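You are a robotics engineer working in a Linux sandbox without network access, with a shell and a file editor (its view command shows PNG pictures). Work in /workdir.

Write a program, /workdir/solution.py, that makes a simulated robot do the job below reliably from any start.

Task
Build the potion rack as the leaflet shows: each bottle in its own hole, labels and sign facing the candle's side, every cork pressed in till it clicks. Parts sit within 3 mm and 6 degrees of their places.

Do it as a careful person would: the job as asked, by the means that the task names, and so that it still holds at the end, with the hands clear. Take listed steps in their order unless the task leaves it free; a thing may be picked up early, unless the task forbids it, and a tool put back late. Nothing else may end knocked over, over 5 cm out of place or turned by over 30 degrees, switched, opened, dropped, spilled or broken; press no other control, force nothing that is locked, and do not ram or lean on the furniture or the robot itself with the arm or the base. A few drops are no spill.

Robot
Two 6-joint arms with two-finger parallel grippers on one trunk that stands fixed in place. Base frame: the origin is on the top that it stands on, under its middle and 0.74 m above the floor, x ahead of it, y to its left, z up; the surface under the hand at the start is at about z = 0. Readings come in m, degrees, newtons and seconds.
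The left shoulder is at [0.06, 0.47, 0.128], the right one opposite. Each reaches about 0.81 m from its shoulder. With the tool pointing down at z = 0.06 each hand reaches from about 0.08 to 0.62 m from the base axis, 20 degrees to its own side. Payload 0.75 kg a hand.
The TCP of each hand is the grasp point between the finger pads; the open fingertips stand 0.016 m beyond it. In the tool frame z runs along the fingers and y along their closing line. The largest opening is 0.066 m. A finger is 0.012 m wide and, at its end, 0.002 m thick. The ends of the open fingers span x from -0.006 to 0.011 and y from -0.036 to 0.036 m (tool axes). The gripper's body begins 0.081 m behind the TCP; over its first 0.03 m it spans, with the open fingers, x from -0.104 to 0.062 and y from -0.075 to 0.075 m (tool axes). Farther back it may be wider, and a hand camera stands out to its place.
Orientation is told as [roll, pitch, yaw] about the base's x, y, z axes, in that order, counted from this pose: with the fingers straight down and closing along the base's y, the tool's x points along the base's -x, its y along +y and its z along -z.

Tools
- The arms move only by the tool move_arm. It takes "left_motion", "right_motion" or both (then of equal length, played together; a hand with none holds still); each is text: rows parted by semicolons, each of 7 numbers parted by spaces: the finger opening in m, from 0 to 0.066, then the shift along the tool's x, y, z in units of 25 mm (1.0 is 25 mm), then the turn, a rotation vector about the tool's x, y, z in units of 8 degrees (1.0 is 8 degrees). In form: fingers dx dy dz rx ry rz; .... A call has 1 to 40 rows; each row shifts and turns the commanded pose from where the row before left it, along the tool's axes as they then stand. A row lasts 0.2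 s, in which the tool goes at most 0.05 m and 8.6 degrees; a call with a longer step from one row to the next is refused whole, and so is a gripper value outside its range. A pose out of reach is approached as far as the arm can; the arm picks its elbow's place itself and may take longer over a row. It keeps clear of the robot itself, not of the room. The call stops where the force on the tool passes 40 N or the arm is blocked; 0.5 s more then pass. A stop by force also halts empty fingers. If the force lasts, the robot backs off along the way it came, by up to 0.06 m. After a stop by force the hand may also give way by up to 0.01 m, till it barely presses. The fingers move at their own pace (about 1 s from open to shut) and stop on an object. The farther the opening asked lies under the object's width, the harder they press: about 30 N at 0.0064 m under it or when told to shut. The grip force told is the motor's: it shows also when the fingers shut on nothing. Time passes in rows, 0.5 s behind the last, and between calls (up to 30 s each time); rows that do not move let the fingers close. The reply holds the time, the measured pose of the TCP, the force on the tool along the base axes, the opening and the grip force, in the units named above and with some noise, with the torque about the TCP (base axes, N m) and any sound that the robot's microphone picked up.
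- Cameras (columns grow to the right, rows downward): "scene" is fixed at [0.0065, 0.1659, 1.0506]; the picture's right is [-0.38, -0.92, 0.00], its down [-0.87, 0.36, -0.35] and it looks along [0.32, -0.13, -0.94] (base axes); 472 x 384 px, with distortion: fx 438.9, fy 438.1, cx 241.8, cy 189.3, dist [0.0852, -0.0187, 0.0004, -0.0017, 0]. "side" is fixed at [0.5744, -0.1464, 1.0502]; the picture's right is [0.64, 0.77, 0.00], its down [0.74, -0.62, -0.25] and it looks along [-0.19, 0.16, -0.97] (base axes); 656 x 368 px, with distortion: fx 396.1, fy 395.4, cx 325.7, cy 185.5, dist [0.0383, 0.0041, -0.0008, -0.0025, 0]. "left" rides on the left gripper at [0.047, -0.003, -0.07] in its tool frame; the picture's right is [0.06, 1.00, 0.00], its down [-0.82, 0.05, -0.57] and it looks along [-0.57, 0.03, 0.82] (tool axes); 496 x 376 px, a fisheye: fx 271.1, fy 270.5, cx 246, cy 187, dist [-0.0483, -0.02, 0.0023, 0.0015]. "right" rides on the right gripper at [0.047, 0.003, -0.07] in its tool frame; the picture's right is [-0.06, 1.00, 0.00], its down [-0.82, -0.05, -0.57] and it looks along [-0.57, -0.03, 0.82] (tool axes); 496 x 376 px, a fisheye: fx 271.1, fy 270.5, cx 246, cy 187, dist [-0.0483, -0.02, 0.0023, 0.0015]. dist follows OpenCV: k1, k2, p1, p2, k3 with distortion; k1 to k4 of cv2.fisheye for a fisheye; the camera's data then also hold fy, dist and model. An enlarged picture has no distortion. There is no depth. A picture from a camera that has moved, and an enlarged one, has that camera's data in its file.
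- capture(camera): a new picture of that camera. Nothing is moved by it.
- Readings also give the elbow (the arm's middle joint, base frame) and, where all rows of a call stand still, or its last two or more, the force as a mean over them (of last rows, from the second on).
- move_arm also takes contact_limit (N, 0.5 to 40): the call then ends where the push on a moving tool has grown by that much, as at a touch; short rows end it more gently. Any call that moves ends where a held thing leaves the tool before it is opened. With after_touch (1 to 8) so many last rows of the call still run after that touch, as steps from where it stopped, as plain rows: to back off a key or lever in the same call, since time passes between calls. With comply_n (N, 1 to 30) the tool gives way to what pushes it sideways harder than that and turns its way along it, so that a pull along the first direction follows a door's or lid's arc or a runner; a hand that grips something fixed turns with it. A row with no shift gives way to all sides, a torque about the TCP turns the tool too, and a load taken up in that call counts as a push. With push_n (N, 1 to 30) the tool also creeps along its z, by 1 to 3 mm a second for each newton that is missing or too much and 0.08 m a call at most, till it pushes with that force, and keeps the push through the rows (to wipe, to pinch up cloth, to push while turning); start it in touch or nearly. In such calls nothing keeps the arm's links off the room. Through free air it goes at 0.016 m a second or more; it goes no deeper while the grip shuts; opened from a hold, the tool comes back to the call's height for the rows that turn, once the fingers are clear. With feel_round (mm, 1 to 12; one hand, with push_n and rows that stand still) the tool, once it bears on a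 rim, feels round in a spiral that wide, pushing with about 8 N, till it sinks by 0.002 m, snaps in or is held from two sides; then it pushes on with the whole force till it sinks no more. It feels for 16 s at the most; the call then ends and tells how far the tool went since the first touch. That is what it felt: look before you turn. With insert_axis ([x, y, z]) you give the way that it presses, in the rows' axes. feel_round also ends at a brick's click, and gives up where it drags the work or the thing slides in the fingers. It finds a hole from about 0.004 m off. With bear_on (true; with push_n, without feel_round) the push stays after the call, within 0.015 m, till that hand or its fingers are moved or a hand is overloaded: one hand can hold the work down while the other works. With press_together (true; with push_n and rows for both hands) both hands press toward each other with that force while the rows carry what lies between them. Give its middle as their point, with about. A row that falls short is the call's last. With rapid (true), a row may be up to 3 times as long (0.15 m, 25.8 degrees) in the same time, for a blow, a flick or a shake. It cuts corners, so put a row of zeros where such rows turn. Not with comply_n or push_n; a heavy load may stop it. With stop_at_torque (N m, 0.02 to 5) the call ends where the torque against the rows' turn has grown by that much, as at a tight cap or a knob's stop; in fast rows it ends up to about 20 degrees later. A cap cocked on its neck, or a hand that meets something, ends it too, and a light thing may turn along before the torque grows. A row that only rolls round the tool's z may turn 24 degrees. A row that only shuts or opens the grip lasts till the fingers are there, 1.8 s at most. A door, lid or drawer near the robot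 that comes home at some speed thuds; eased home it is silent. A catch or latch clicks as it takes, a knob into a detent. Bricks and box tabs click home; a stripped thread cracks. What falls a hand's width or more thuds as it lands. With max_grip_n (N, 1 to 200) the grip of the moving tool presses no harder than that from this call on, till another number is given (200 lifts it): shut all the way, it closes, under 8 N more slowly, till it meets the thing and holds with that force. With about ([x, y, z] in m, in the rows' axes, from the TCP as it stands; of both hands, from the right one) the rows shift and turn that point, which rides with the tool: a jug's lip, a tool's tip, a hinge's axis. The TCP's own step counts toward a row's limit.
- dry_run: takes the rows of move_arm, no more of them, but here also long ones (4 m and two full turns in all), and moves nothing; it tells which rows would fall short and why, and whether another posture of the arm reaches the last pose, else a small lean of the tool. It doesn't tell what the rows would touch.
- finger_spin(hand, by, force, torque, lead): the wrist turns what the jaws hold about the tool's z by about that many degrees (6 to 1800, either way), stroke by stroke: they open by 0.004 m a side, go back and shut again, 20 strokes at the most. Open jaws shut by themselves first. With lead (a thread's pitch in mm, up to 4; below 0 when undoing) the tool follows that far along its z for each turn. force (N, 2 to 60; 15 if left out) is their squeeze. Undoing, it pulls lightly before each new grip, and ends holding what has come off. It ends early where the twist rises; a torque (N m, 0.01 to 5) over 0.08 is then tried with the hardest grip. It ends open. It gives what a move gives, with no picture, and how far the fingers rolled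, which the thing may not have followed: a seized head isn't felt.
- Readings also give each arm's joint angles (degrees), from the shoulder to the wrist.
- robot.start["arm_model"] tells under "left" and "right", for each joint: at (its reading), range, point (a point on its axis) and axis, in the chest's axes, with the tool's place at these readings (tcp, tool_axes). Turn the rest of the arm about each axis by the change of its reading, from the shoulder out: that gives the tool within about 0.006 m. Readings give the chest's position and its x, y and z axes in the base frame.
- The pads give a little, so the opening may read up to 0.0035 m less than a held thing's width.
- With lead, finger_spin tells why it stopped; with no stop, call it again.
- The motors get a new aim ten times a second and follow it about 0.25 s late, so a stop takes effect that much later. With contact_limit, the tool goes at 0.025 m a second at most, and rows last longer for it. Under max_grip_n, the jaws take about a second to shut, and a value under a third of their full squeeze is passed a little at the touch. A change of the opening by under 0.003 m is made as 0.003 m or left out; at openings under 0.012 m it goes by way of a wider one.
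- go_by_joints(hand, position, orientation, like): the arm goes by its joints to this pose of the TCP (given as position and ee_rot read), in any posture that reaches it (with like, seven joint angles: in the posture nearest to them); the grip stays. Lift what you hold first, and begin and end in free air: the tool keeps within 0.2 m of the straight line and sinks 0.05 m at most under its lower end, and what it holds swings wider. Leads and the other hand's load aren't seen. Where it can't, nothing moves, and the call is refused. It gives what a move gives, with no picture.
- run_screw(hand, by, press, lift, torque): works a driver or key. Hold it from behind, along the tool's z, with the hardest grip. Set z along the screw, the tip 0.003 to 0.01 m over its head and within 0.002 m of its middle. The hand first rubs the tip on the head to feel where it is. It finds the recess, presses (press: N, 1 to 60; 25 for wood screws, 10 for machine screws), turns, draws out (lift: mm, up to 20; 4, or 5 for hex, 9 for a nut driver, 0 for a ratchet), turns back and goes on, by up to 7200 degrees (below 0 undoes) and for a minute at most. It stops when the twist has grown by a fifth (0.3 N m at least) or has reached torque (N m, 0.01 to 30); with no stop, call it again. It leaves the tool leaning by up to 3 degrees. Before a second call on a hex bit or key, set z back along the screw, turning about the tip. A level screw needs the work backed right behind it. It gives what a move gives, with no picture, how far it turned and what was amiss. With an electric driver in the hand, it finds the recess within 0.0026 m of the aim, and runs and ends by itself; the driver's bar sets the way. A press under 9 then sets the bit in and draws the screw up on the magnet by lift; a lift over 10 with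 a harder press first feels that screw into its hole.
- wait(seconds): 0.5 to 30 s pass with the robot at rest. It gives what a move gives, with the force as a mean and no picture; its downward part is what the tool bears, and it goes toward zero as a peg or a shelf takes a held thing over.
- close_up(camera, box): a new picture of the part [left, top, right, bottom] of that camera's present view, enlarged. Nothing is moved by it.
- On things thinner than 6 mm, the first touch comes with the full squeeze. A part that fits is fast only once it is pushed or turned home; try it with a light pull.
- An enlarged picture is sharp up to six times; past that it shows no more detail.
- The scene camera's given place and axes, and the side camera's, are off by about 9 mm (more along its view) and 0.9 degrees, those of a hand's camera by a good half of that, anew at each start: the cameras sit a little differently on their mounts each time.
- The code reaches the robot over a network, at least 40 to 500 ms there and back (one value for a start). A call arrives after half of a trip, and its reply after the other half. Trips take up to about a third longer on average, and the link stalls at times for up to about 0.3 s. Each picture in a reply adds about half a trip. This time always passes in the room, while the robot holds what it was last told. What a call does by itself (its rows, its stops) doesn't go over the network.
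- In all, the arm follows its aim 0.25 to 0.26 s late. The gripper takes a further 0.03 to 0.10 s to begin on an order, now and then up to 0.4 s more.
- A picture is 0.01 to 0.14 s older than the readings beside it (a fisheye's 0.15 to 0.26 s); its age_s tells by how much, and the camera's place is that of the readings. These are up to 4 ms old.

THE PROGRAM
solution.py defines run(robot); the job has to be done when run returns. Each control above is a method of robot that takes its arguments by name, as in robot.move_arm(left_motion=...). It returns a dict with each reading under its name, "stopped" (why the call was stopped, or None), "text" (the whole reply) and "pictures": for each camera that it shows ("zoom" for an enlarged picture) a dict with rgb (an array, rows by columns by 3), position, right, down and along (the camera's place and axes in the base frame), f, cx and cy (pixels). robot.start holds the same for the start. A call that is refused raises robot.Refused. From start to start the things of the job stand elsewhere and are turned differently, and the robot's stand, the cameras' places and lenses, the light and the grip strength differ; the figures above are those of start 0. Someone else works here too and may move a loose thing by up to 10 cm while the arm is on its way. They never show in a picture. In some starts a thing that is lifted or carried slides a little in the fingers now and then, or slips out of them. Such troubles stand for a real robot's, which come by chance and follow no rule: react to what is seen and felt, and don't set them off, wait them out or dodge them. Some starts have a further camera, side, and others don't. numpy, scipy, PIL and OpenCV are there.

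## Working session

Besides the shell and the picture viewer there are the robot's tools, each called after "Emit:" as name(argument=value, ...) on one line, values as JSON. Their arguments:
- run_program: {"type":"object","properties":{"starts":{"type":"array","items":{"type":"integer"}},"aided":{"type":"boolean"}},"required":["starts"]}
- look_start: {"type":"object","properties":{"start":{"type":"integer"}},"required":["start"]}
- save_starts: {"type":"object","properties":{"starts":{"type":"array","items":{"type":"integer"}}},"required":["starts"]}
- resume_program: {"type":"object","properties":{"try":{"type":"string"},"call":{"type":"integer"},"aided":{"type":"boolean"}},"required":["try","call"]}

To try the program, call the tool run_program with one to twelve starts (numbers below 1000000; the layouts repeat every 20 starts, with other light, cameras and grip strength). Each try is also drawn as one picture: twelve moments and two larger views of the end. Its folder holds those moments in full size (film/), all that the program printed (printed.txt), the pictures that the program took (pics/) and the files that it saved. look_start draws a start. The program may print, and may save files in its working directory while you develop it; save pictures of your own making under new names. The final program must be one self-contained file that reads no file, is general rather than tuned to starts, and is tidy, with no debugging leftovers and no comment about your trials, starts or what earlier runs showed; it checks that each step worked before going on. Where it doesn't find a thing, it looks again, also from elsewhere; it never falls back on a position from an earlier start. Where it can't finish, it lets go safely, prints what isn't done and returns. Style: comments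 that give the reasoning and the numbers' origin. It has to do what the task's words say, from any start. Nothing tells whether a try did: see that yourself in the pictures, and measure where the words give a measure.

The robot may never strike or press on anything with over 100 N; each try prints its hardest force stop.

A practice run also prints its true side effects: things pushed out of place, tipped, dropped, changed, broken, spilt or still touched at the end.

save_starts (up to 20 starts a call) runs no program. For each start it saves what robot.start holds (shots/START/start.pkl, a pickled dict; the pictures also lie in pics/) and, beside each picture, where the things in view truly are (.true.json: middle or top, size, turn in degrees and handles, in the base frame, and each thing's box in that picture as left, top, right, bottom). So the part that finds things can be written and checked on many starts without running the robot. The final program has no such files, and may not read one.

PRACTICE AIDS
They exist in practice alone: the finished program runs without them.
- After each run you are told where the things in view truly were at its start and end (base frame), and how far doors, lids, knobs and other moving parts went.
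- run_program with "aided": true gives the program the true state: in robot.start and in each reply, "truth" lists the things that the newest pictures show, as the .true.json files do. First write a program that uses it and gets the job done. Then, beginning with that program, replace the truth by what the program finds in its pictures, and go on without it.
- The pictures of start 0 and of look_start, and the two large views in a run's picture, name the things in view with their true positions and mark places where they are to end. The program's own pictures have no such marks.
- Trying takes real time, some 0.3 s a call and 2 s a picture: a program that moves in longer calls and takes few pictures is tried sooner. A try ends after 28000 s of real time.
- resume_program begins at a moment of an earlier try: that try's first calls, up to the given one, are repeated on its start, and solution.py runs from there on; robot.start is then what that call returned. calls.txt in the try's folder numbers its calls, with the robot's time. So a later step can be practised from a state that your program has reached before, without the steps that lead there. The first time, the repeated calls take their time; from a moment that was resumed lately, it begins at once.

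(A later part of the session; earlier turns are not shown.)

```bash
cd /workdir; cat src/71_start.py src/72_plan.py src/73_search.py
```

```text
# ------------------------------------------------------------------ finding the kit and calibrating on it

KIT = (Shape().add(PLINTH).add(SHELF, SHELF_AT).add(BOARD, BOARD_AT).add(SIGN, SIGN_AT).add(END, END_AT[1])
       .add(END, END_AT[-1]).done())
# Looks at the kit for the left arm (the right one mirrors them), spread over the postures that the job needs: the
# point looked at (from the plinth, m), the tool's yaw, pitch and roll (degrees), and the distance (m).
CALIBRATION_LOOKS = (
    (-0.035, 0.06, 0, -20, -10, 0.26), (-0.035, 0.06, 0, 0, -30, 0.28), (-0.035, 0.06, -60, -40, 0, 0.3),
    (-0.035, 0.06, -90, -20, 0, 0.28), (-0.035, 0.06, 80, 5, 0, 0.28), (-0.04, 0.0, 0, 10, 0, 0.2),
    (-0.04, 0.0, -150, -10, 10, 0.2), (0.09, 0.22, 20, -10, 0, 0.26), (0.09, 0.22, -130, -25, 0, 0.26),
    (-0.07, 0.17, -60, -25, 0, 0.25), (-0.06, 0.1, 130, -10, -15, 0.24))


def kit_in(view):
    """The plinth's pose as told by the orange shelf that lies before it, or None."""
    mask = cv2.morphologyEx(np.uint8(view.tone("orange") > 0.4), cv2.MORPH_CLOSE, np.ones((5, 5)))
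    best = 0.06, None
    for contour in cv2.findContours(mask, cv2.RETR_EXTERNAL, cv2.CHAIN_APPROX_SIMPLE)[0]:
        (x, y), sides, angle = cv2.minAreaRect(np.float32(view.at_height(contour[:, 0], 0.02)[:, :2]))
        misfit = np.abs(np.sort(sides) - (0.054, 0.216)).sum()
        if misfit < best[0] and view.inside(contour, 2).all():
            yaw = (angle + 90 * (sides[0] > sides[1]) + 90) % 180 - 90
            best = misfit, pose(rot("z", yaw), (x, y, PLINTH_TOP + SHELF_AT[2, 3])) @ inv(SHELF_AT)
    return best[1]


def look_pose(arm, plinth, x, y, yaw, pitch, roll, distance):
    R = plinth[:3, :3] @ rot("zyx", arm.sign * yaw, pitch, arm.sign * roll) @ DOWN
    return lifted(arm, arm.eye_on(apply(plinth, (x, arm.sign * y, 0)), R, distance, 8), 0.16)


def balance(arm, plinth):
    """Set the camera's white balance by the board's wood, and give a wide view with that balance."""
    view = arm.look()
    grid = list(itertools.product(np.linspace(-0.13, 0.1, 24), np.linspace(-0.28, 0.28, 40), [BOARD_AT[2, 3]]))
    pixels = view.project(apply(plinth, grid))
    colours = sample(view.picture["rgb"], pixels[view.inside(pixels)])
    arm.white = np.median(colours[colours[:, 0] >= np.percentile(colours[:, 0] - colours[:, 2], 30) + colours[:, 2]],
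                          axis=0) / BOARD_RGB
    return arm.look()


def find_kit(bench, arm):
    """A wide view with the kit in it, and the plinth's pose there. The search begins in the middle of the stretch
    that both hands reach."""
    near = shift(0.31, -0.02, PLINTH_TOP) if bench.plinth is None else bench.plinth
    for x, y in ((0, 0), (0, -0.07), (0, 0.09), (0.07, 0), (-0.07, 0)):
        bench.travel(arm, look_pose(arm, shift(x, y) @ near, -0.05, 0.02, 0, -10, -12, 0.29))
        view = balance(arm, shift(x, y) @ near)
        for red in (1, 1.06, 0.94):
            seen = kit_in(View(view.picture, view.T, arm.white * (red, 1, 1)))
            if seen is not None and distance_between(seen, near) < 0.25:
                view = balance(arm, seen)
                fit = locate(KIT, seen, spread(3, 15), [view], [fingers_in(view)])
                if fit.support > 0.6 and fit.count > 120:
                    return view, fit.T
    raise Failure("the kit is not to be seen")


def calibrate(bench):
    """The readings are off by millimetres and degrees, so each arm first learns its errors from its own camera."""
    calibration = None
    for arm in bench.arms:
        view, seen = find_kit(bench, arm)
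        yaw = math.degrees(math.atan2(seen[1, 0], seen[0, 0]))
        calibration = calibration or Calibration(bench.arms, pose(rot("z", yaw), (*seen[:2, 3], PLINTH_TOP)))
        bench.lay_out(calibration.plinth(calibration.x))
        good = [calibration.sight(arm, view, KIT, view.q, [fingers_in(view)], seen)]
        openings = [0.066, 0.03]
        for look in CALIBRATION_LOOKS:
            bench.lay_out(calibration.plinth(calibration.x))
            T = look_pose(arm, bench.plinth, *look)
            if math.isinf(arm.strain(T)) or bench.obstacles(None).hand(raised(T, -0.06), 0.066) < 0:
                print('   skip', look)
                continue
            bench.travel(arm, T)
            if openings:
                arm.fingers(openings[0])
                view = arm.look(arm.T[:3, 3], 0.045)
                view.T = view.mount
                if calibration.sight(arm, view, fingers_shape(arm.opening), None, least=0.9):
                    openings.pop(0)
                arm.fingers(0.066)
            view = arm.look()
            start = None if sum(good) > 3 else kit_in(view)
            good.append(calibration.sight(arm, view, KIT, view.q, [fingers_in(view), bench.fixed[0]], start))
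        if sum(good) < 5 or 0.066 in openings:
            raise Failure(f"the {arm.side} camera gives too few clear views of the kit")
    bench.lay_out(calibration.plinth(calibration.x))
    return calibration

# ------------------------------------------------------------------ choosing hand and grasp

Hold = collections.namedtuple("Hold", "cost T opening")     # T is the part's pose, with the turn chosen if there are several
Move = collections.namedtuple("Move", "arm grasp start end final")
HOVER = 0.028           # how high above the mouth of its place a part is brought, with room for the arm's sag
MOVE_COST = 3.0         # as against the costs of a strained arm, a leaning tool or a tight fit, which reach about 3 each
GRAZE = 3 * MM          # as a last resort the hand may come that much too close, since it gives way by more
HAND_CORNERS = np.concatenate(BODY + [sections[-1] for sections in finger_sections(0.02)]) * MM


def standoff(part, grasp):
    """How far back along the tool's z the fingertips are clear of the part, with 2 cm to spare."""
    points = apply(inv(grasp.T), part.kind.skin)
    return 0.036 - points[np.abs(points[:, 0]) < 0.035, 2].min()


class Stand:
    """A part at one pose, or at several that look alike, and what it costs to hold it there in each of some ways
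    (arm, grasp). The part leaves or comes upright by rise, and the hand along its own z. The costs begin as lower
    bounds, and take in the obstacles when hold is asked."""

    def __init__(self, part, poses, ways, obstacles, rise=0.03, lean_cost=6):
        self.part, self.poses, self.ways, self.obstacles, self.rise = part, poses, ways, obstacles, rise
        self.rough, self.holds = [], {}
        floor = apply(poses[0], part.shape.points)[:, 2].min()
        for arm, own in itertools.groupby(ways, lambda way: way[0]):
            tools = poses @ np.array([grasp.T for _, grasp in own])[:, None]
            reach = np.maximum(arm.strain(shift(z=rise) @ tools), arm.strain(tools @ shift(z=-0.05)))
            # The fingers must close level on the part, or they would roll it.
            cost = arm.strain(tools) + 0.8 * reach + lean_cost * (1 + tools[..., 2, 2]) + 6 * np.abs(tools[..., 2, 1])
            lowest = (tools[..., 2, :3] @ HAND_CORNERS.T).min(-1) + tools[..., 2, 3]
            self.rough += list(np.where(lowest > min(floor, BOARD_TOP) - GRAZE, cost, math.inf))
        self.costs = np.min(self.rough, 1)

    def hold(self, way):
        if way not in self.holds:
            grasp, best = self.ways[way][1], Hold(math.inf, None, None)
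            for k, play in itertools.product(np.argsort(self.rough[way]), (16 * MM, 9 * MM)):
                cost, opening = self.rough[way][k] + 0.5 * (play < 0.01), min(grasp.width + play, 0.066)
                if cost < best.cost:
                    cost += self.crowding(self.poses[k] @ grasp.T, grasp, opening)
                    best = Hold(cost, self.poses[k], opening) if cost < best.cost else best
            self.holds[way], self.costs[way] = best, best.cost
        return self.holds[way]

    def crowding(self, tool, grasp, opening):
        back, least = standoff(self.part, grasp), math.inf
        for T in (tool, tool @ shift(z=-back / 2), tool @ shift(z=-back), raised(tool, self.rise)):
            least = min(least, self.obstacles.hand(T, opening))
            if least < -GRAZE:
                return math.inf
        return 3 * ramp(least, 5 * MM, 0) ** 2 + 15 * ramp(least, 0, -GRAZE)


def stages(bench, part, ways, obstacles):
    """Stands on free spots of the board, where a part can be set down to be taken anew."""
    spots = apply(bench.plinth @ BOARD_AT, [(x, y, 0) for x in np.arange(-0.12, 0.1, 0.015) for y in np.arange(-0.27, 0.28, 0.015)])
    things = [(PLINTH, bench.rack), bench.fixed[1]] + bench.things(part)
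    room = np.min([shape.distance(apply(inv(T), spots)) for shape, T in things], 0) - part.shape.radius
    stands = []
    for x, y in ((-0.1, 0), (-0.07, 0.15), (-0.07, -0.15), (0, 0.23), (0, -0.23), (-0.1, 0.26), (-0.1, -0.26)):
        worth = np.minimum(room, 0.04) - 0.25 * np.linalg.norm(spots - apply(bench.plinth, (x, y, 0)), axis=1)
        for R in sum(part.kind.rests, []) if room[worth.argmax()] > 0.003 else []:
            foot = np.r_[(R @ part.shape.middle)[:2], (part.shape.points @ R[2]).min()]
            stands.append(Stand(part, pose(R, spots[worth.argmax()] - foot) @ part.kind.turns, ways, obstacles))
    return stands


def cheapest_chain(start, goal, between, may_finish):
    """The cheapest moves from start to goal, three at most, as (cost, [(stand, way, stand), ...])."""
    stands, extra = [start] + between, MOVE_COST + np.array([grasp.cost for _, grasp in start.ways])
    barred = np.array([0 if may_finish(stand) else math.inf for stand in stands])
    while True:
        costs, to_go, layers = np.array([stand.costs for stand in stands]), None, []
        for _ in range(3):
            arrive = goal.costs[None] if to_go is None else costs[1:] + to_go[1:, None]
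            leave = costs + extra + arrive.min(0, initial=math.inf) + (barred[:, None] if to_go is None else 0)
            to_go = leave.min(1)
            layers.append((to_go[0], leave, arrive))
        count = int(np.argmin([layer[0] for layer in layers]))
        if math.isinf(layers[count][0]):
            return math.inf, []
        at, chain = 0, []
        for i in range(count, -1, -1):
            way = layers[i][1][at].argmin()
            after = layers[i][2][:, way].argmin() + 1
            chain.append((stands[at], way, stands[after] if i else goal))
            at = after
        unsure = [(stand, way) for a, way, b in chain for stand in (a, b) if way not in stand.holds]
        if not unsure:
            return layers[count][0], chain
        unsure[0][0].hold(unsure[0][1])


def next_move(bench, part, direct=True):
    """The first move of the cheapest way to bring a part to its place, from where it is or as it is held."""
    kind, obstacles, holder = part.kind, bench.obstacles(None, part), bench.holder(part)
    ways = [(arm, grasp) for arm in bench.arms for grasp in kind.grasps]
    ways += [(holder, Grasp(inv(holder.hold), holder.grasp.width, 0))] if holder else []
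    start = Stand(part, part.T @ part.turns, ways, obstacles)
    goal = Stand(part, bench.place_of(part) @ part.turns, ways, obstacles, kind.entry + HOVER, 15)
    if holder:
        start.costs[:], start.costs[-1] = math.inf, 0
        start.holds[len(ways) - 1] = Hold(0, part.T, holder.opening)

    def may_finish(stand):
        """A stand's turns ignore where a part's face is, which only an upright part can make up for."""
        return direct and part.label_known() if stand is start else kind.round or tilt_of(stand.poses[0]) < 1

    cost, chain = cheapest_chain(start, goal, [], may_finish)
    if cost > 2 * MOVE_COST:
        cost, chain = cheapest_chain(start, goal, stages(bench, part, ways, obstacles), may_finish)
    if not chain:
        raise Failure("no hand can bring the " + part.name + " to its place")
    print('plan', part.name, round(cost, 2), [(ways[w][0].side, Rotation.from_matrix(ways[w][1].T[:3,:3]@DOWN).as_euler('ZXY',degrees=True).round()[::2].tolist(), round(float(a.hold(w).cost), 1), round(float(b.hold(w).cost), 1), (b.hold(w).T[:3, 3] * 1000).round().tolist(), round(tilt_of(b.hold(w).T))) for a, w, b in chain])
    _, way, end = chain[0]
    return Move(*ways[way], start.hold(way), end.hold(way), end is goal)

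# ------------------------------------------------------------------ finding the loose parts

def covered(view, things):
    """Which pixels show one of these things."""
    mask = np.zeros(view.size[::-1], np.uint8)
    for points in (apply(T, corners) for shape, T in things for corners in shape.corners):
        a, b = (points[k] for k in np.triu_indices(len(points), 1))
        to_a, to_b = view.depth(a) - 0.02, view.depth(b) - 0.02         # cut off what is behind the camera
        cut = to_a * to_b < 0
        points = np.r_[points[view.depth(points) > 0.02], a[cut] + (b - a)[cut] * (to_a[cut] / (to_a - to_b)[cut])[:, None]]
        if len(points) > 2:
            cv2.fillConvexPoly(mask, cv2.convexHull(np.int32(view.project(points).clip(-3e4, 3e4))), 1)
    return mask


def corners_in(view, free, per_mm):
    """How densely edges of several directions meet. The wood's grain and the board's rim run one way only."""
    colour = cv2.GaussianBlur(view.colour, (0, 0), 1.2)
    gx, gy = (cv2.Sobel(colour, cv2.CV_32F, *order) / 8 / (colour[..., :1] + 25) for order in ((1, 0), (0, 1)))
    strength = np.sqrt(np.sum(gx * gx + gy * gy, 2)) + 1e-6
    weight = ramp(strength, 0.01, 0.025) / strength ** 2 * free
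    xx, xy, yy = (cv2.GaussianBlur(np.sum(a * b, 2) * weight, (0, 0), 8 * per_mm) for a, b in ((gx, gx), (gx, gy), (gy, gy)))
    return (xx + yy) / 2 - np.hypot((xx - yy) / 2, xy)


def cues(view, kind, known):
    """Pixels, off the known things, where a part of this kind may have its mark; the clearest first."""
    wide = view.f * MM / view.depth(view.at_height(view.size / 2, 0.02))
    view, per_mm = view.reduced(min(1, 2 / wide)), min(wide, 2)
    free = cv2.distanceTransform(1 - covered(view, known), cv2.DIST_L2, 3) > 4 * per_mm
    if kind is CORK_KIND:       # it has much the colour of the wood
        maps = [corners_in(view, free, per_mm)]
    else:
        maps = [cv2.GaussianBlur(view.tone(tone) * free, (0, 0), kind.mark.size * per_mm) for tone in kind.mark.tones]
    strength = np.max(maps, 0)
    peaks = (strength == cv2.dilate(strength, np.ones((int(25 * per_mm),) * 2))) & (strength > 0.05)
    rows, columns = np.nonzero(peaks)
    return np.c_[columns, rows][np.argsort(-strength[peaks])][:12] * wide / per_mm


def resting(bench, kind, R, view, pixel):
    """The pose, turned as R, at which a part rests on what is under it and has its mark at that pixel."""
    height = -((kind.shape.points - kind.mark.point) @ R[2]).min()
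    height += bench.ground(view.at_height(pixel, height + BOARD_TOP) + R @ (kind.shape.middle - kind.mark.point))
    return pose(R, view.at_height(pixel, height) - R @ kind.mark.point)


def merit(fit, kind):
    """The length of silhouette (mm) that was found, less about half of all that was looked for, so that a small
    outline doesn't win by fitting a detail of a large one; and less for the part's colour left just outside it."""
    if not fit.outlines:
        return -math.inf
    view, stray = fit.outlines[0].view, 0
    if kind is not CORK_KIND:
        per_mm = view.f * MM / view.depth(fit.T[:3, 3])
        outside = cv2.distanceTransform(1 - covered(view, [(kind.shape, fit.T)]), cv2.DIST_L2, 3) / per_mm
        tone = max((view.tone(tone) for tone in kind.mark.tones), key=lambda tone: tone[outside == 0].sum())
        stray = min(tone[(outside > 1.5) & (outside < 12)].sum() / per_mm ** 2 / 3, 30)
    return (fit.score - 0.45) * fit.outlines[0].length / MM - stray


def recognise(bench, view, pixel, kind, screens):
    """The best fit of a kind of part, standing or lying in any way, with its mark near a pixel. It is sought in a
    reduced picture, where edges are caught from farther off."""
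    point, fits = view.at_height(pixel, 0.03), []
    rim, scale = bench.off_rim(point), 55 * view.depth(point) / (view.f * kind.shape.radius)
    small = view.reduced(min(scale, 1))
    sideways = [0.8 * kind.mark.size] * 2
    cov = spread([1.5, 1.5, 5], sideways + [1]) if rim is None else spread([4, 4, 5], sideways + [2.5])
    for rest, lean in itertools.product(kind.rests, [0] if rim is None else [0, 14, 22]):
        if not lean or rest[0][2, 2] > 0.9:     # standing with one side on the board, it leans outward
            tilt = turn(np.cross(EZ, rim) * math.radians(lean)) if lean else UPRIGHT
            starts = [resting(bench, kind, tilt @ R, view, pixel) for R in rest]
            fits.append(locate(kind.shape, starts[0], cov, [small], screens, starts, 5))
            if abs(rest[0][2, 2]) < 0.1:        # a lying thing looks much the same end for end
                middle = fits[-1].T @ shift(z=0.41 * kind.shape.points[:, 2].max())
                flipped = pose(rot("z", 180) @ middle[:3, :3], middle[:3, 3]) @ inv(middle) @ fits[-1].T
                fits.append(Fit(kind.shape, flipped, cov, [small], screens))
    fits = [Fit(kind.shape, resting(bench, kind, fit.T[:3, :3], view, view.project(apply(fit.T, kind.mark.point))),
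                cov, [view], screens, fit.T, 3) for fit in fits]
    return max(fits, key=lambda fit: merit(fit, kind))


def tone_of(view, kind, T, screens):
    """Which of its kind's colours a part has, or None. Glare and mirrored wood count for no colour."""
    mask = covered(view, [(kind.shape, T)]) > covered(view, screens)
    shares = [view.tone(tone)[mask].sum() / max(mask.sum(), 1) for tone in kind.mark.tones] + [0]
    print('   tone', kind.name, np.round(shares, 2))
    second, best = np.argsort(shares)[-2:]
    return kind.mark.tones[best] if shares[best] > kind.mark.share + 2.5 * shares[second] else None


def lettering(view, T, screens):
    """For each quarter turn of a bottle's pose, 1 if that puts the label on its -x face, -1 if that face is plain
    and 0 if it can't be seen. A label's letters lie 34 to 42 mm up; plain faces measure under 0.03, labels over 0.1."""
    y, z = np.meshgrid(np.linspace(-10, 10, 61), np.linspace(34, 42, 17))
    light, votes = np.log(view.colour[..., 0] + 10), []
    for quarter in QUARTERS:
        points = apply(T @ quarter, np.dstack([0 * y - 15, y, z]) * MM)
        pixels, facing = view.project(points), unit(points[8, 30] - view.T[:3, 3]) @ (T @ quarter)[:3, 0]
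        if facing < 0.2 or not view.inside(pixels).all() or unseen(view, points[::4, ::6].reshape(-1, 3), screens).any():
            votes.append(0)
        else:
            face = sample(light, pixels)
            strokes = np.percentile(np.abs(face[:, 2:] - face[:, :-2]), 75)
            print('   strokes', round(facing, 2), round(strokes, 3))
            votes.append(int(strokes > 0.08) - int(strokes < 0.045))
    return np.array(votes)


def shown(fit):
    """The share of a fitted shape's silhouette that its view shows."""
    whole = fit.outlines and Outline(fit.outlines[0].view.widened(), fit.shape, fit.T).length
    return whole and fit.outlines[0].length / whole


def inspect(bench, kind, T):
    """Take a closer look, from up to three sides, at what seemed a part at T, and enter it if it is a missing one."""
    middle, sights = apply(T, kind.shape.middle), []
    for _ in range(3):
        vantage = bench.vantage(middle, 0.2 + 2 * kind.shape.radius, (20, 32), lambda sight: -crowded(sight, sights))
        if vantage is None:
            return
        arm, sight = bench.stand_at(vantage)
        view = arm.look([middle], kind.shape.radius + 0.02)
        screens, pixel = bench.screens([view]), view.project(apply(T, kind.mark.point))
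        seeds = [pixel] + sorted(cues(view, kind, screens), key=lambda cue: np.linalg.norm(cue - pixel))[:1]
        fit = max((recognise(bench, view, seed, kind, screens) for seed in seeds), key=lambda fit: merit(fit, kind))
        tone = tone_of(view, kind, fit.T, screens)
        snap(fit, 'inspect ' + kind.name, view)
        print('   inspect', kind.name, tone, round(fit.score, 2), round(shown(fit), 2), (apply(fit.T, kind.shape.middle) * 1000).round(1), round(tilt_of(fit.T)))
        if fit.score > 0.63 and merit(fit, kind) > 12 and shown(fit) > 0.75 and tone:
            for part in bench.missing():
                if part.kind is kind and part.colour in (None, tone):
                    part.T, part.votes = fit.T, lettering(view, fit.T, screens) if part.colour else None
                    break
            return
        if fit.score < 0.5 and not tone:
            return
        sights.append(sight)
        if fit.score > 0.6:
            T, middle = fit.T, apply(fit.T, kind.shape.middle)


def crowded(sight, sights):
    """A cost for looking again from much the same side."""
    return sum(3 * ramp(sight @ other, 0.7, 1) for other in sights)


def search(bench, near):
    """Look over the table, outward from a point, till no part is missing; then anew from other angles."""
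    grid = apply(bench.plinth, list(itertools.product(np.arange(-11, 12) * 0.03, np.arange(-16, 17) * 0.03, [0.005])))
    grid = grid[[bench.obstacles(None).clearance(point[None]) > 0 for point in grid]]
    for slants in ((15, 25), (32, 40), (4, 20)):
        todo = grid
        while bench.missing() and len(todo):
            apart = np.linalg.norm(todo[:, None] - todo, axis=2)
            pick = np.argmax(ramp(apart, 0.15, 0.05) @ np.exp(-np.linalg.norm(todo - near, axis=1) / 0.2))
            point, seen = todo[pick], apart[pick] < 0.035
            vantage = bench.vantage(point, 0.36, slants)
            if vantage:
                arm, _ = bench.stand_at(vantage)
                view = arm.look([point], 0.17)
                screens = bench.screens([view])
                seen |= view.inside(view.project(todo), 45) & ~unseen(view, todo, screens, 0.012)
                print('tile', arm.side, (point * 1000).round(), seen.sum(), len(todo))
                snap(None, 'tile', view)
                for kind, T in sightings(bench, view, screens):
                    if kind in [part.kind for part in bench.missing()] and bench.is_vacant(apply(T, kind.shape.middle)):
                        inspect(bench, kind, T)
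            todo = todo[~seen]


def sightings(bench, view, screens):
    """What looks like a missing part in a wide view, as (kind, pose). Corks come last, since much looks like one."""
    found = []
    for kind in sorted({part.kind for part in bench.missing()}, key=lambda kind: -kind.shape.radius):
        for pixel in cues(view, kind, screens + bench.fixed[:-1] + [(k.shape, T) for k, T in found]):
            others = screens + [(k.shape, T) for k, T in found]
            if not sample(covered(view, others), [pixel])[0]:
                fit = recognise(bench, view, pixel, kind, others)
                if fit.score > 0.55 and merit(fit, kind) > 10 and tone_of(view, kind, fit.T, screens):
                    found.append((kind, fit.T))
    return found


def read_label(bench, part):
    """Look at a bottle's faces till the label shows or three of them are plain, and turn its pose to suit."""
    sights = []
    while len(sights) < 5 and not part.label_known():
        unknown = np.array([(part.T @ quarter)[:3, 0] for quarter in QUARTERS])[part.votes == 0]
        vantage = bench.vantage(part.middle, 0.25, (25, 35, 45), lambda sight: (
            6 * ramp(unknown @ sight, 0.2, 0.33).sum() or -math.inf) - crowded(sight, sights), part)
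        if vantage is None:
            break
        arm, sight = bench.stand_at(vantage)
        sights.append(sight)
        view = refind(bench, arm, part)[0]
        part.votes = part.votes + lettering(view, part.T, bench.screens([view], part))
    if part.label_known():
        quarter = part.votes.argmax()
        part.T, part.votes = part.T @ QUARTERS[quarter], np.roll(part.votes, -quarter)


def refind(bench, arm, part):
    """Measure anew where a loose part is. If it isn't there any more, it counts as missing."""
    views = pictures_of(arm, apply(part.T, part.shape.points), 0.012)
    fit = locate(part.shape, part.T, spread([1.5, 1.5, 2.5], [3, 3, 1.5]), views, bench.screens(views, part))
    snap(fit, 'pre ' + part.name, views[0])
    print('   pre', part.name, round(fit.support, 2), round(fit.score, 2), fit.count, fmt(gap(fit.T, part.T)))
    if fit.score < 0.5 or fit.count < 30:
        part.lose()
        raise Failure("the " + part.name + " is not where it was")
    part.T = fit.T
    return views
```

```bash
cd /workdir; cat src/75_hands.py src/80_job.py
```

```text
# ------------------------------------------------------------------ measuring what is held and where it goes

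def pictures_of(arm, points, margin):
    """One enlarged picture of the points, or one of each end if they spread far along the rack."""
    y = points[:, 1] - points[:, 1].mean()
    groups = [points[y < -0.04], points[y > 0.04]] if np.ptp(y) > 0.18 else [points]
    return [arm.look(group, margin) for group in groups]


def witnessed(bench, arm, points, margin):
    """The other hand's pictures of the points if it is watching, posed as this arm reckons."""
    other = bench.other(arm)
    views = [] if other.witnessing is None else pictures_of(other, points, margin + 0.006)
    for view in views:
        view.T = other.witnessing @ view.T
    return views


def post_witness(bench, arm, rack):
    """A flat part shows only its edge to the hand that holds it, so the other hand looks at its face. The rack, as
    this arm sees it, ties the two cameras together."""
    other = bench.other(arm)
    if other.witnessing is None:
        vantage = bench.vantage(apply(arm.T @ arm.hold, EZ * 0.015), 0.3, (40, 50, 60), lambda sight: 8 * abs(sight @ arm.T[:3, 1]))
        if vantage is None:
            return
        bench.stand_at(vantage)
    other.witnessing = rack @ inv(find_rack(bench, other))


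def squared(hold, grasp):
    """A part's pose in the tool frame, once the flat pads have drawn it to their middle and turned it to face them."""
    G = hold @ grasp.T @ shift(*PINCH)
    return pose(turn(np.cross(G[:3, 1], EY)) @ G[:3, :3], G[:3, 3] * (1, 0, 1)) @ inv(G) @ hold


def measure_hold(bench, arm, views=None):
    """Find how the part sits in the fingers. Between the pads it can slide and swivel, but hardly turn otherwise."""
    part, points = arm.held, apply(arm.T @ arm.hold, arm.held.shape.points)
    views = witnessed(bench, arm, points, 0.008) + (views or pictures_of(arm, points, 0.008))
    if not arm.grips(arm.grasp.width):
        raise Failure("the " + part.name + " has left the fingers")
    T, pinch = arm.T @ squared(arm.hold, arm.grasp), arm.T @ shift(*PINCH)
    cov, screens = about(spread([0.25, 3, 0.2], [2, 0.3, 2]), pinch, T), bench.screens(views, part)
    fit = Fit(part.shape, T, cov, views, screens, widest=8)
    if fit.support < 0.85:
        slid = [pinch @ pose(rot("y", lean), EZ * z * MM) @ inv(pinch) @ T
                for lean in (0, -12, 12, -25, 25) for z in (0, -4, 4, -8, 8, -13, 13)]
        other = locate(part.shape, T, cov, views, screens, slid, 5)
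        fit = other if other.score > fit.score + 0.08 else fit
    snap(fit, 'hold ' + part.name)
    print('   hold', part.name, round(fit.support, 2), round(fit.score, 2), fmt(gap(inv(arm.T) @ fit.T, inv(arm.T) @ T)), arm.opening)
    arm.hold = inv(arm.T) @ fit.T


def find_rack(bench, arm, views=()):
    """The plinth's pose as this arm sees it now, from all that has been built on it."""
    placed, rack = [p for p in bench.parts if p.placed], Shape().add(PLINTH)
    for p in placed:
        rack.add(p.shape, p.place)
    views = [arm.look(apply(bench.rack, rack.done().points), 0.01), *views]
    screens = bench.screens(views, *placed)
    fit = locate(rack, bench.rack, spread([0.15, 0.15, 0.35], 1.5), views, screens)
    if fit.support < 0.6:
        fit = max(fit, locate(rack, bench.rack, spread([0.15, 0.15, 3], [10, 6, 1.5]), views, screens), key=lambda f: f.score)
    snap(fit, 'rack')
    print('   rack', arm.side, round(fit.support, 2), fmt(gap(fit.T, bench.rack)))
    if fit.support < 0.4:
        raise Failure("the rack is not to be seen")
    return fit.T


def sight_place(bench, arm):
    """Measure the hold, and the held part's place as this arm sees it now: from the rack as a whole, then from the
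    parts that take it, which have some play."""
    part = arm.held
    foot = apply(raised(bench.place_of(part), part.kind.entry), part.shape.points[part.shape.points[:, 2] < 0.012])
    views = pictures_of(arm, np.r_[apply(arm.T @ arm.hold, part.shape.points), foot], 0.015)
    rack, offsets = find_rack(bench, arm, views), []
    if part.kind.flat:
        post_witness(bench, arm, rack)
        views = pictures_of(arm, np.r_[apply(arm.T @ arm.hold, part.shape.points), foot], 0.015)
    measure_hold(bench, arm, views)
    views = views + witnessed(bench, arm, foot, 0.02) * bool(part.hosts)
    for host in part.hosts:
        T, mouth = rack @ host.place, EZ * (part.place[2, 3] + part.kind.entry - host.place[2, 3])
        play = spread([1.0 if host.kind is not SHELF_KIND else 0.2, 0.5, 0.5], [0.8, 0.8, 0.3])
        fit = locate(host.shape, T, play, views, bench.screens(views, host))
        offsets.append((apply(fit.T, mouth) - apply(T, mouth)) * (fit.support > 0.55))
        snap(fit, 'host ' + host.name)
        print('   host', host.name, round(fit.support, 2), (1000 * (apply(fit.T, mouth) - apply(T, mouth))).round(2))
    return shift(*np.mean(offsets or [np.zeros(3)], axis=0)) @ rack @ part.place


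def measure_placed(bench, arm, part):
    """Measure a part that should be in its place; gives its pose and its place as this arm sees them."""
    points = apply(bench.place_of(part), part.shape.points)
    views = pictures_of(arm, points, 0.015)
    rack = find_rack(bench, arm, views)
    views, T = witnessed(bench, arm, points, 0.01) + views, rack @ part.place
    fit = locate(part.shape, T, spread(1.5, 1.5), views, bench.screens(views, part))
    off = apply(fit.T, part.shape.middle) - apply(T, part.shape.middle)
    snap(fit, 'check ' + part.name)
    print('   CHECK', part.name, round(fit.support, 2), round(fit.score, 2), fmt(gap(fit.T, T))[:3], (off * 1000).round(1))
    part.T = bench.rack @ inv(rack) @ fit.T
    if fit.score < 0.45:
        part.lose()
        raise Failure("the " + part.name + " is not in its place")
    return fit.T, T


def sits(bench, part):
    """Whether a part is within about two thirds of the 3 mm and 6 degrees allowed."""
    off = inv(bench.place_of(part)) @ part.T
    turned = tilt_of(off) if part.kind.round else min(degrees_between(off, T) for T in part.turns)
    return np.linalg.norm(apply(off, part.shape.middle) - part.shape.middle) < 2.2 * MM and turned < 4


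# ------------------------------------------------------------------ picking up and setting down

WRIGGLES = [pose(rot("z", 2)), shift(y=2 * MM), shift(x=2 * MM), pose(rot("x", 2)), pose(rot("z", 4))]


def is_engaged(bench, part):
    """Whether a part's foot is already in what takes it."""
    off = (inv(bench.place_of(part)) @ part.T)[:3, 3]
    return math.hypot(*off[:2]) < 4 * MM and off[2] < part.kind.entry - 2 * MM and tilt_of(part.T) < 20


def pick(bench, move, part):
    arm, grasp = move.arm, move.grasp
    part.T, back = move.start.T, standoff(part, grasp)
    arm.grip = move.start.opening
    bench.travel(arm, part.T @ grasp.T @ shift(z=-back))
    refind(bench, arm, part)
    if distance_between(part.T, move.start.T) > 6 * MM or degrees_between(part.T, move.start.T) > 8:
        raise Failure("the " + part.name + " has moved")
    T = part.T @ grasp.T
    must(arm.move(T @ shift(z=0.012 - back)))
    stopped = arm.move(T, 0.008)
    e = gap(arm.T, T)
    if not stopped and distance_between(arm.T, T) < 7 * MM:
        arm.steer(PINCH, apply(T, PINCH), 1.2 * MM, 1.2 * MM)
    print('   at grasp', fmt(e), arm.count, fmt(gap(arm.T, T)))
    if distance_between(arm.T, T) < 4 * MM:
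        arm.fingers(0)
    if not arm.grips(grasp.width) or arm.grip > 0:
        print('   missed', arm.opening)
        let_go(arm, move.start.opening, back)
        raise Failure("the fingers missed the " + part.name)
    arm.held, arm.grasp, arm.hold = part, grasp, squared(inv(arm.T) @ part.T, grasp)
    if not is_engaged(bench, part):
        must(arm.move(raised(arm.T, 0.035), 0.008))
        measure_hold(bench, arm)
        part.T = arm.T @ arm.hold


def let_go(arm, opening, back):
    arm.fingers(opening)
    if arm.held:
        arm.held.T, arm.held = arm.T @ arm.hold, None
    must(arm.move(arm.T @ shift(z=-back), 0.008))


def lower(arm, hold, T, depth):
    """Line what is held (hold is its pose in the tool frame) up over a pose, then lower it by the shoulder alone,
    which keeps it on a known arc. Tells how far below the pose it got."""
    q = arm.joints_for(T @ inv(hold)) + (0, 1.2, 0, 0, 0, 0)
    must(arm.drive([arm.q + (q - arm.q) * t for t in (0.25, 0.5, 0.75, 1)]))
    arm.line_up(hold[:3, 3], T[:3, 3], 0.4 * MM, 2.5 * MM)
    print('      lined', arm.count, end='')
    return sink(arm, hold, T, depth)


def sink(arm, hold, T, depth):
    """Go on down till it is that deep or bears on something. The arm yields about 1 mm a newton, so stopping when
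    it lags by 5 mm keeps the touch light."""
    tip, log = hold[:3, 3], []
    lever = np.linalg.norm(arm.levers(tip, arm.q)[:, 1])
    while True:
        log.append(fmt(gap(arm.T @ hold, T))[3:].round(1))
        lag, sunk = arm.q[1] + arm.trail[0, 1] - arm.backward(arm.aim)[1], T[2, 3] - apply(arm.T, tip)[2]
        if sunk > depth or lag * lever > 5 * MM:
            print('      sink', *log, arm.force)
            return sunk
        must(arm.push_joints([0, -3 * MM / lever, 0, 0, 0, 0], 2))


def wriggle(arm, step):
    pivot, aim = shift(*apply(arm.aim, arm.hold[:3, 3])), arm.aim
    aside = pivot @ step @ inv(pivot) @ aim
    print('      wriggle')
    must(arm.play([aside, aside, blend(aim, aside, -1), blend(aim, aside, -1), aim]))


def try_mouth(arm, mouth, depth):
    """Whether the held part goes that deep into the mouth of its place. If it is caught a little way in, it is
    wriggled, since pulling it out would lift what it is caught in."""
    sunk = lower(arm, arm.hold, mouth, depth)
    for step in WRIGGLES:
        if 0.9 * MM < sunk < depth:
            wriggle(arm, step)
            sunk = sink(arm, arm.hold, mouth, depth)
    return sunk > depth


def thread(bench, arm, turned):
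    """Get the held part into the mouth of its place; gives the place as this arm sees it."""
    part = arm.held
    foot = part.shape.points[part.shape.points[:, 2] < 0.5 * MM]
    for _ in range(3):
        goal = sight_place(bench, arm) @ turned
        mouth = raised(goal, part.kind.entry)
        for x, y in np.array([(0, 0), (0, -0.6), (0, 0.6)]) * MM:
            if try_mouth(arm, shift(x, y) @ mouth, 4.5 * MM):
                measure_hold(bench, arm)
                print('   in', fmt(gap(arm.T @ arm.hold, mouth)))
                if apply(arm.T @ arm.hold, foot)[:, 2].max() < mouth[2, 3] - 2.5 * MM:
                    return goal
                break
        must(arm.move(raised(mouth, HOVER) @ inv(arm.hold), 0.006))
    raise Failure("the " + part.name + " does not go in")


def seat(arm, goal):
    """Take a threaded part down to its place, in stretches short enough to keep the push light if it jams."""
    wriggles = list(WRIGGLES)
    for T in line(arm.T, goal @ inv(arm.hold), 0.015, 90):
        must(arm.move(T, 0.005, free=False))
        while arm.T[2, 3] - T[2, 3] > 4 * MM and wriggles:
            wriggle(arm, wriggles.pop(0))
        if arm.T[2, 3] - T[2, 3] > 4 * MM:
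            raise Failure("the " + arm.held.name + " jams")
    print('   down', fmt(gap(arm.T @ arm.hold, goal)), arm.force)
    arm.steer(PINCH, apply(goal @ inv(arm.hold), PINCH), 0.8 * MM, 2 * MM)
    print('   down', arm.count, fmt(gap(arm.T @ arm.hold, goal)), arm.force)


def set_in(bench, move):
    arm, part = move.arm, move.arm.held
    turned = inv(bench.place_of(part)) @ move.end.T
    if is_engaged(bench, part):
        goal = sight_place(bench, arm) @ turned
    else:
        bench.travel(arm, raised(move.end.T, part.kind.entry + HOVER) @ inv(arm.hold))
        goal = thread(bench, arm, turned)
    seat(arm, goal)
    let_go(arm, move.end.opening, standoff(part, move.grasp))
    measure_placed(bench, arm, part)
    if part.kind is not CORK_KIND:
        if not sits(bench, part):
            raise Failure("the " + part.name + " does not sit in its place")
        part.T, part.placed = bench.place_of(part), True


def is_plugged(bench, part):
    """Whether a part is a cork that stands straight in its bottle's neck. Unpressed, it stands 1.2 mm proud."""
    return part.kind is CORK_KIND and is_engaged(bench, part) and tilt_of(part.T) < 8 and (
        part.T[2, 3] < bench.place_of(part)[2, 3] + 3.5 * MM)


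def press_home(bench, part):
    """Press a cork in with the shut fingertips till it clicks, which takes about 20 N. Held by its sides, it would
    slide in the fingers."""
    top, obstacles, options = part.T @ shift(z=CORK.points[:, 2].max()), bench.obstacles(None, part), []
    for arm, yaw, lean in itertools.product(bench.arms, range(0, 360, 15), LEANS[:5]):
        R = rot("zy", yaw, lean) @ DOWN
        T = pose(R, top[:3, 3] - R @ TIPS)
        cost = arm.strain(T) + arm.strain(raised(T, 0.05)) + abs(lean) / 8 + distance_between(T, arm.T)
        if cost < math.inf:
            options.append((cost + degrees_between(T, arm.T) / 300 + 9 * ramp(obstacles.hand(T, 0), 8 * MM, 0), arm, T))
    _, arm, T = min(options, key=lambda option: option[0])
    print('press', arm.side, round(_, 2), round(180 - tilt_of(T)))
    arm.grip = 0.035
    bench.travel(arm, raised(T, 0.045))
    top = shift(*apply(measure_placed(bench, arm, part)[0], EZ * CORK.points[:, 2].max()))
    if not is_plugged(bench, part):
        raise Failure("the " + part.name + " is not straight in the neck")
    arm.fingers(0)
    try:
        if lower(arm, pose(T[:3, :3].T, TIPS), top, 4 * MM) > 4 * MM:
            raise Failure("the fingertips missed the " + part.name)
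        for _ in range(16):
            print('      ', ((apply(arm.T, TIPS) - top[:3, 3]) * 1000).round(1), arm.force, (arm.backward(arm.aim) - arm.q).round(2))
            part.placed = "snap" in arm.reply.get("heard", "")
            if part.placed or arm.force[2] > 35:        # the robot stops by itself at 40 N
                break
            must(arm.bear_down(TIPS, top[:3, 3], 3))
    finally:
        arm.move(raised(arm.T, 0.045), 0.008)
    if not part.placed:
        raise Failure("the " + part.name + " did not click")
    part.T = bench.place_of(part)


def put_down(bench, move):
    arm, part = move.arm, move.arm.held
    bench.travel(arm, raised(move.end.T, HOVER) @ inv(arm.hold))
    measure_hold(bench, arm)
    lower(arm, arm.hold, move.end.T, 4 * MM)
    let_go(arm, move.end.opening, standoff(part, move.grasp))
    part.T = move.end.T
    refind(bench, arm, part)

# ------------------------------------------------------------------ the job

def advance(bench, part, direct):
    """Take a part one move nearer to its place."""
    if not bench.holder(part):
        if part.T is None:
            search(bench, bench.rack[:3, 3] if part.last_seen is None else part.last_seen)
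        if part.T is None:
            raise Failure("the " + part.name + " is not to be found")
        if is_plugged(bench, part):
            return press_home(bench, part)
        if not part.label_known():
            read_label(bench, part)
        pick(bench, next_move(bench, part), part)
    move = next_move(bench, part, direct)
    (set_in if move.final else put_down)(bench, move)


def recover(bench):
    """Bring the record of what is where in line with what the fingers hold."""
    for arm in bench.arms:
        arm.note(arm.robot.wait(seconds=0.5))
        if arm.held:
            arm.held.T = arm.T @ arm.hold
            if not arm.grips(arm.grasp.width):
                arm.held.lose()
                arm.held = None


def allot_corks(bench):
    """The corks are all alike: each bottle gets the one that lies most on its own side."""
    corks = [part for part in bench.parts if part.kind is CORK_KIND]
    for cork, T in zip(corks, sorted((cork.T for cork in corks), key=lambda T: 1 if T is None else -T[1, 3])):
        cork.T = T


def build(bench):
    for part in bench.parts:
        failures = 0
        if part.placed:
            continue
        for _ in range(14):
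            if part.placed:
                break
            try:
                advance(bench, part, failures < 2 or not bench.holder(part) or part.kind.flat)
                failures = 0
            except Failure as failure:
                say('  FAIL', part.name, SPY[0].n, str(failure)[:100])
                recover(bench)
                failures += 1
        if not part.placed:
            raise Failure("the " + part.name + " could not be set in its place")
        checkpoint(bench, part.name.replace(' ', '_'))


def prepare(bench):
    for arm in bench.arms:
        arm.sync()
        bench.go(arm, arm.home)
    calibrate(bench)
    checkpoint(bench, 'calibrated')
    search(bench, bench.rack[:3, 3])
    allot_corks(bench)
    checkpoint(bench, 'found')


def park(bench):
    for arm in bench.arms:
        bench.go(arm, arm.home)


def run(robot):
    SPY[0] = robot = Spy(robot)
    bench = Bench(robot)
    try:
        prepare(bench)
        build(bench)
    except (Failure, robot.Refused) as failure:
        say("Stopped:", failure)
        say("Not done:", ", ".join(part.name for part in bench.parts if not part.placed) or "everything")
    park(bench)
    verdict(bench)
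```

```bash
cd /workdir; cat dev/ed.py dev/lib.py dev/r4.py dev/st.py dev/seg.sh dev/e15.py; ls runs | tail -12; grep -h "at grasp" runs/055_start*/log.txt | awk 'length>0' | cut -c1-140 | shuf -n 30 --random-source=solution.py
```

```text
def sub(f,a,b,n=1):
    f='/workdir/'+f; s=open(f).read(); assert a in s,(f,a[:80]); open(f,'w').write(s.replace(a,b) if n==0 else s.replace(a,b,n))
def cut(f,a,b,new):
    """replace from marker a up to (not including) marker b (None = end)"""
    f='/workdir/'+f; s=open(f).read(); i=s.index(a); j=len(s) if b is None else s.index(b,i+1); open(f,'w').write(s[:i]+new+s[j:])
import glob,pickle,json,sys,os
sys.path.insert(0,'/workdir')
import numpy as np
np.set_printoptions(precision=4,suppress=True,linewidth=200)
for _f in sorted(glob.glob('/workdir/src/*.py')): exec(compile(open(_f).read(),_f,'exec'))
from mont import mont
def campose(c): return pose(np.array([c['right'],c['down'],c['along']]).T,c['position'])
def draw(view,fits,scale=1):
    im=np.clip(view.rgb,0,255).astype('u1').copy()
    if scale!=1: im=cv2.resize(im,None,fx=scale,fy=scale,interpolation=cv2.INTER_CUBIC)
    for f in fits:
        k=0
        for o in f.outlines:
            if o.view is view:
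                for p,ok in zip(view.project(apply(f.T,o.local)),f.found[k:k+len(o)]):
                    cv2.circle(im,tuple(((p+.5)*scale*8-4).astype(int).tolist()),8,(0,255,0) if ok else (255,0,255),-1,cv2.LINE_AA,3)
            k+=len(o)
    return im
class FakeRobot:
    def __init__(s,start): s.start=start
def mkview(arm,q,opening,pic):
    v=View(pic,arm.model(q)@arm.mount(),arm.white); v.q,v.opening,v.mount,v.picture=q,opening,arm.mount(),pic; return v
def fmt(d): return np.r_[np.degrees(d[:3]),d[3:]*1000].round(2)
def loadpic(f):
    from PIL import Image
    d=json.load(open(f.replace('.png','.json'))); d['rgb']=np.array(Image.open(f).convert('RGB')); return d
def loadarm(ck,i):
    S=pickle.load(open(ck,'rb')); a=Arm.__new__(Arm); a.__dict__.update(S['arms'][i]); return a,S
def _shape(n):
    if isinstance(n,str): return BOTTLE if n in COLOURS else globals()[n]
    s=Shape(); s.__dict__.update(n); return s
def loadlog(run,pred=lambda d:True):
    out=[]
    for f in sorted(glob.glob('/workdir/runs/%s*/log/*.pkl'%run)):
        d=pickle.load(open(f,'rb')); d['name']=d['shape'] if isinstance(d['shape'],str) else 'other'
        if pred(d):
            d['shape']=_shape(d['shape']); d['views']=[View(*v) for v in d['views']]; d['others']=[(_shape(n),T) for n,T in d['others']]; out.append(d)
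    return out
def unpk(t):
    v=View(*t[:4]); v.opening,v.mount,v.side=t[4:7]; return v
def loadsurvey(pat):
    d=pickle.load(open(sorted(glob.glob('/workdir/runs/%s/survey.pkl'%pat))[-1],'rb')); d['tiles']=[(p,unpk(t)) for p,t in d['tiles']]; d['zooms']=[(p,unpk(t)) for p,t in d['zooms']]; return d
def u8(v): return np.clip(v.rgb,0,255).astype('u1')
def loadbench(ck):
    S=pickle.load(open(ck,'rb')); b=Bench.__new__(Bench); b.lay_out(S['plinth']); b.arms=[]; b.extra=S['extra']; b.rack=S['rack']
    for p,d in zip(b.parts,S['parts']): p.__dict__.update(d)
    for d in S['arms']:
        a=Arm.__new__(Arm); a.__dict__.update(d); a.grasp=Grasp(*d['grasp']) if d.get('grasp') else None; a.held=([p for p in b.parts if p.name==d['held']]+[None])[0]; b.arms.append(a)
    return b
from lib import *
b=loadbench('/workdir/runs/055_start10/ck_shelf.pkl'); p=b.parts[3]
m=next_move(b,p); arm=m.arm; T=raised(m.start.T@m.grasp.T,0.035)
arm.q=arm.joints_for(T); arm.held=p; arm.grasp=m.grasp; arm.hold=inv(m.grasp.T); arm.opening=0.029
o=b.other(arm); o.q=o.joints_for(o.home)
goal=raised(m.end.T,p.kind.entry+HOVER)@inv(arm.hold); ob=b.obstacles(arm)
legs=route(arm,goal,ob)
for leg in legs:
    print('leg')
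    for T in leg: print((T[:3,3]*1000).round(),round(ob.hand(T,arm.opening)*1000,1),round(ob.clearance(apply(T@arm.hold,p.kind.skin))*1000,1),arm.backward(T).round())
import re,sys,glob
# tries per part: lined count / wriggles / fails
for d in sorted(glob.glob('/workdir/runs/%s_*'%sys.argv[1]),key=lambda d:int(d.split('start')[-1])):
    t=open(d+'/log.txt').read(); out=[]
    for m in re.finditer(r'(.*?)CHECKPOINT (\S+) call (\d+)',t,re.S):
        s,n=m.group(1),m.group(2)
        if n in('calibrated','found'): out.append(m.group(3)); continue
        k=len(re.findall(r'\n   in \[',s)); l=s.count('lined')-s.count('\npress ')-len(re.findall(r'\nplan [^\n]*\), \(',s))//2
        out.append('%s:%d%s%s'%(n[:2],l,'w%d'%s.count('wriggle') if 'wriggle' in s else '','F%d'%s.count('FAIL') if 'FAIL' in s else ''))
    v=re.search(r'VERDICT (\S+)',t)
    print(d.split('start')[-1],' '.join(out),v and v.group(1), 'STOPS%d'%t.count(' STOP ') if ' STOP ' in t else '')
#!/bin/bash
# seg.sh run_start from_checkpoint nlines [skip]
awk -v c="CHECKPOINT $2" -v N=$3 -v S=${4:-0} 'index($0,c)==1{f=1} f{n++; if(n>S)print} n>N+S{exit}' /workdir/runs/$1/log.txt | sed 's/  */ /g' | cut -c1-200
def run(robot):
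    b=restore(robot,'/workdir/runs/050_start7/ck_blue_bottle.pkl'); build(b)
    for a in b.arms: b.go(a,a.home)
053_start7
054_start7
055_start0
055_start1
055_start10
055_start2
055_start3
055_start4
055_start5
055_start6
055_start8
055_start9
   at grasp [-0.29 -0.19 -0.28  1.79 -0.22 -2.1 ] 7 [-0.19 -0.18  0.02  0.32  0.49 -0.92]
   at grasp [-0.34  0.09  0.46  1.81 -2.67 -0.58] 5 [-0.32 -0.3   0.88  0.37 -0.1  -1.13]
   at grasp [ 0.1  -0.05 -0.25 -0.77  0.15 -0.21] 0 [ 0.1  -0.05 -0.25 -0.77  0.15 -0.21]
   at grasp [ 0.41 -0.03 -0.06 -0.11  0.52  2.55] 1 [-0.21 -0.03  0.03  0.07 -1.06 -0.94]
   at grasp [ 0.05  0.05 -0.26  0.21  0.32 -0.6 ] 0 [ 0.05  0.05 -0.26  0.21  0.32 -0.6 ]
   at grasp [-0.15  0.01 -0.01 -0.09 -0.26  0.73] 0 [-0.15  0.01 -0.01 -0.09 -0.26  0.73]
   at grasp [-0.21  0.16 -0.05  0.15 -1.54  0.06] 5 [-0.32  0.08  0.36  0.27 -0.21  0.16]
   at grasp [ 0.29  0.11 -0.06 -0.82 -0.7  -0.87] 0 [ 0.29  0.11 -0.06 -0.82 -0.7  -0.87]
   at grasp [ 0.34  0.38  0.25 -1.42  0.79 -1.67] 7 [ 0.14 -0.02  0.16  0.37 -0.44  0.28]
   at grasp [-0.01  0.21 -0.03 -1.14 -0.01 -0.92] 0 [-0.01  0.21 -0.03 -1.14 -0.01 -0.92]
   at grasp [-0.07  0.17 -0.11  0.23  0.4   0.89] 0 [-0.07  0.17 -0.11  0.23  0.4   0.89]
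   at grasp [-0.42  0.26 -0.07 -1.93 -2.56 -4.69] 10 [ 0.18 -0.25  0.07  1.   -0.2   0.2 ]
   at grasp [ 0.09 -0.11 -0.18 -1.13  0.03  0.66] 0 [ 0.09 -0.11 -0.18 -1.13  0.03  0.66]
   at grasp [-0.06 -0.3   0.32  0.39  0.29  0.89] 0 [-0.06 -0.3   0.32  0.39  0.29  0.89]
   at grasp [-0.04  0.34  0.14 -0.4   0.01 -2.53] 6 [ 0.06 -0.17  0.05  0.62  0.61 -0.78]
   at grasp [ 0.06 -0.07 -0.03  1.11 -0.26  0.63] 0 [ 0.06 -0.07 -0.03  1.11 -0.26  0.63]
   at grasp [-0.38  0.66 -0.04 -4.9  -1.04 -5.54] 3 [-0.38  0.66 -0.04 -4.9  -1.04 -5.54]
   at grasp [-0.08 -0.26 -0.18 -0.9  -1.93  1.33] 2 [-0.18  0.12  0.06 -0.44 -0.53 -0.38]
   at grasp [ 0.11 -0.31  0.14 -0.92  0.08  0.44] 0 [ 0.11 -0.31  0.14 -0.92  0.08  0.44]
   at grasp [ 0.32  0.45 -0.61  0.45 -1.03 -1.36] 5 [-0.01  0.31 -0.35  0.45  0.07 -1.06]
   at grasp [ 0.08  0.05 -0.31 -0.78 -0.3  -0.09] 0 [ 0.08  0.05 -0.31 -0.78 -0.3  -0.09]
   at grasp [-0.11 -0.07 -0.28  1.47 -0.62 -0.66] 1 [-0.31 -0.1   0.02  0.41  0.6  -1.  ]
   at grasp [ 0.22  0.23  0.12  0.18  0.36 -1.77] 5 [ 0.22  0.23  0.02 -0.43  0.66 -3.67]
   at grasp [-0.08 -0.09  0.26 -1.15  1.09 -0.57] 3 [-0.09 -0.09  0.05 -0.85 -0.71 -0.38]
   at grasp [ 0.53  0.41 -0.6  -0.1   1.12 -6.44] 1 [ 0.28  0.27 -0.56  0.19  0.81 -4.62]
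   at grasp [-0.06  0.22  0.04 -0.07  0.96  0.11] 0 [-0.06  0.22  0.04 -0.07  0.96  0.11]
   at grasp [-0.04 -0.16  0.01  0.57  0.35  0.09] 0 [-0.04 -0.16  0.01  0.57  0.35  0.09]
   at grasp [ 0.36  0.05  0.27  1.05  0.28 -1.42] 5 [ 0.16 -0.11  0.15 -0.85  0.18 -0.9 ]
   at grasp [ 0.14  0.13  0.17  0.15  0.1  -1.53] 9 [ 0.04 -0.18  0.18 -0.02 -0.09 -1.12]
   at grasp [ 0.2  -0.6   0.36  1.48  0.38  1.49] 2 [ 0.09 -0.14  0.03  0.17  0.29 -0.51]
```

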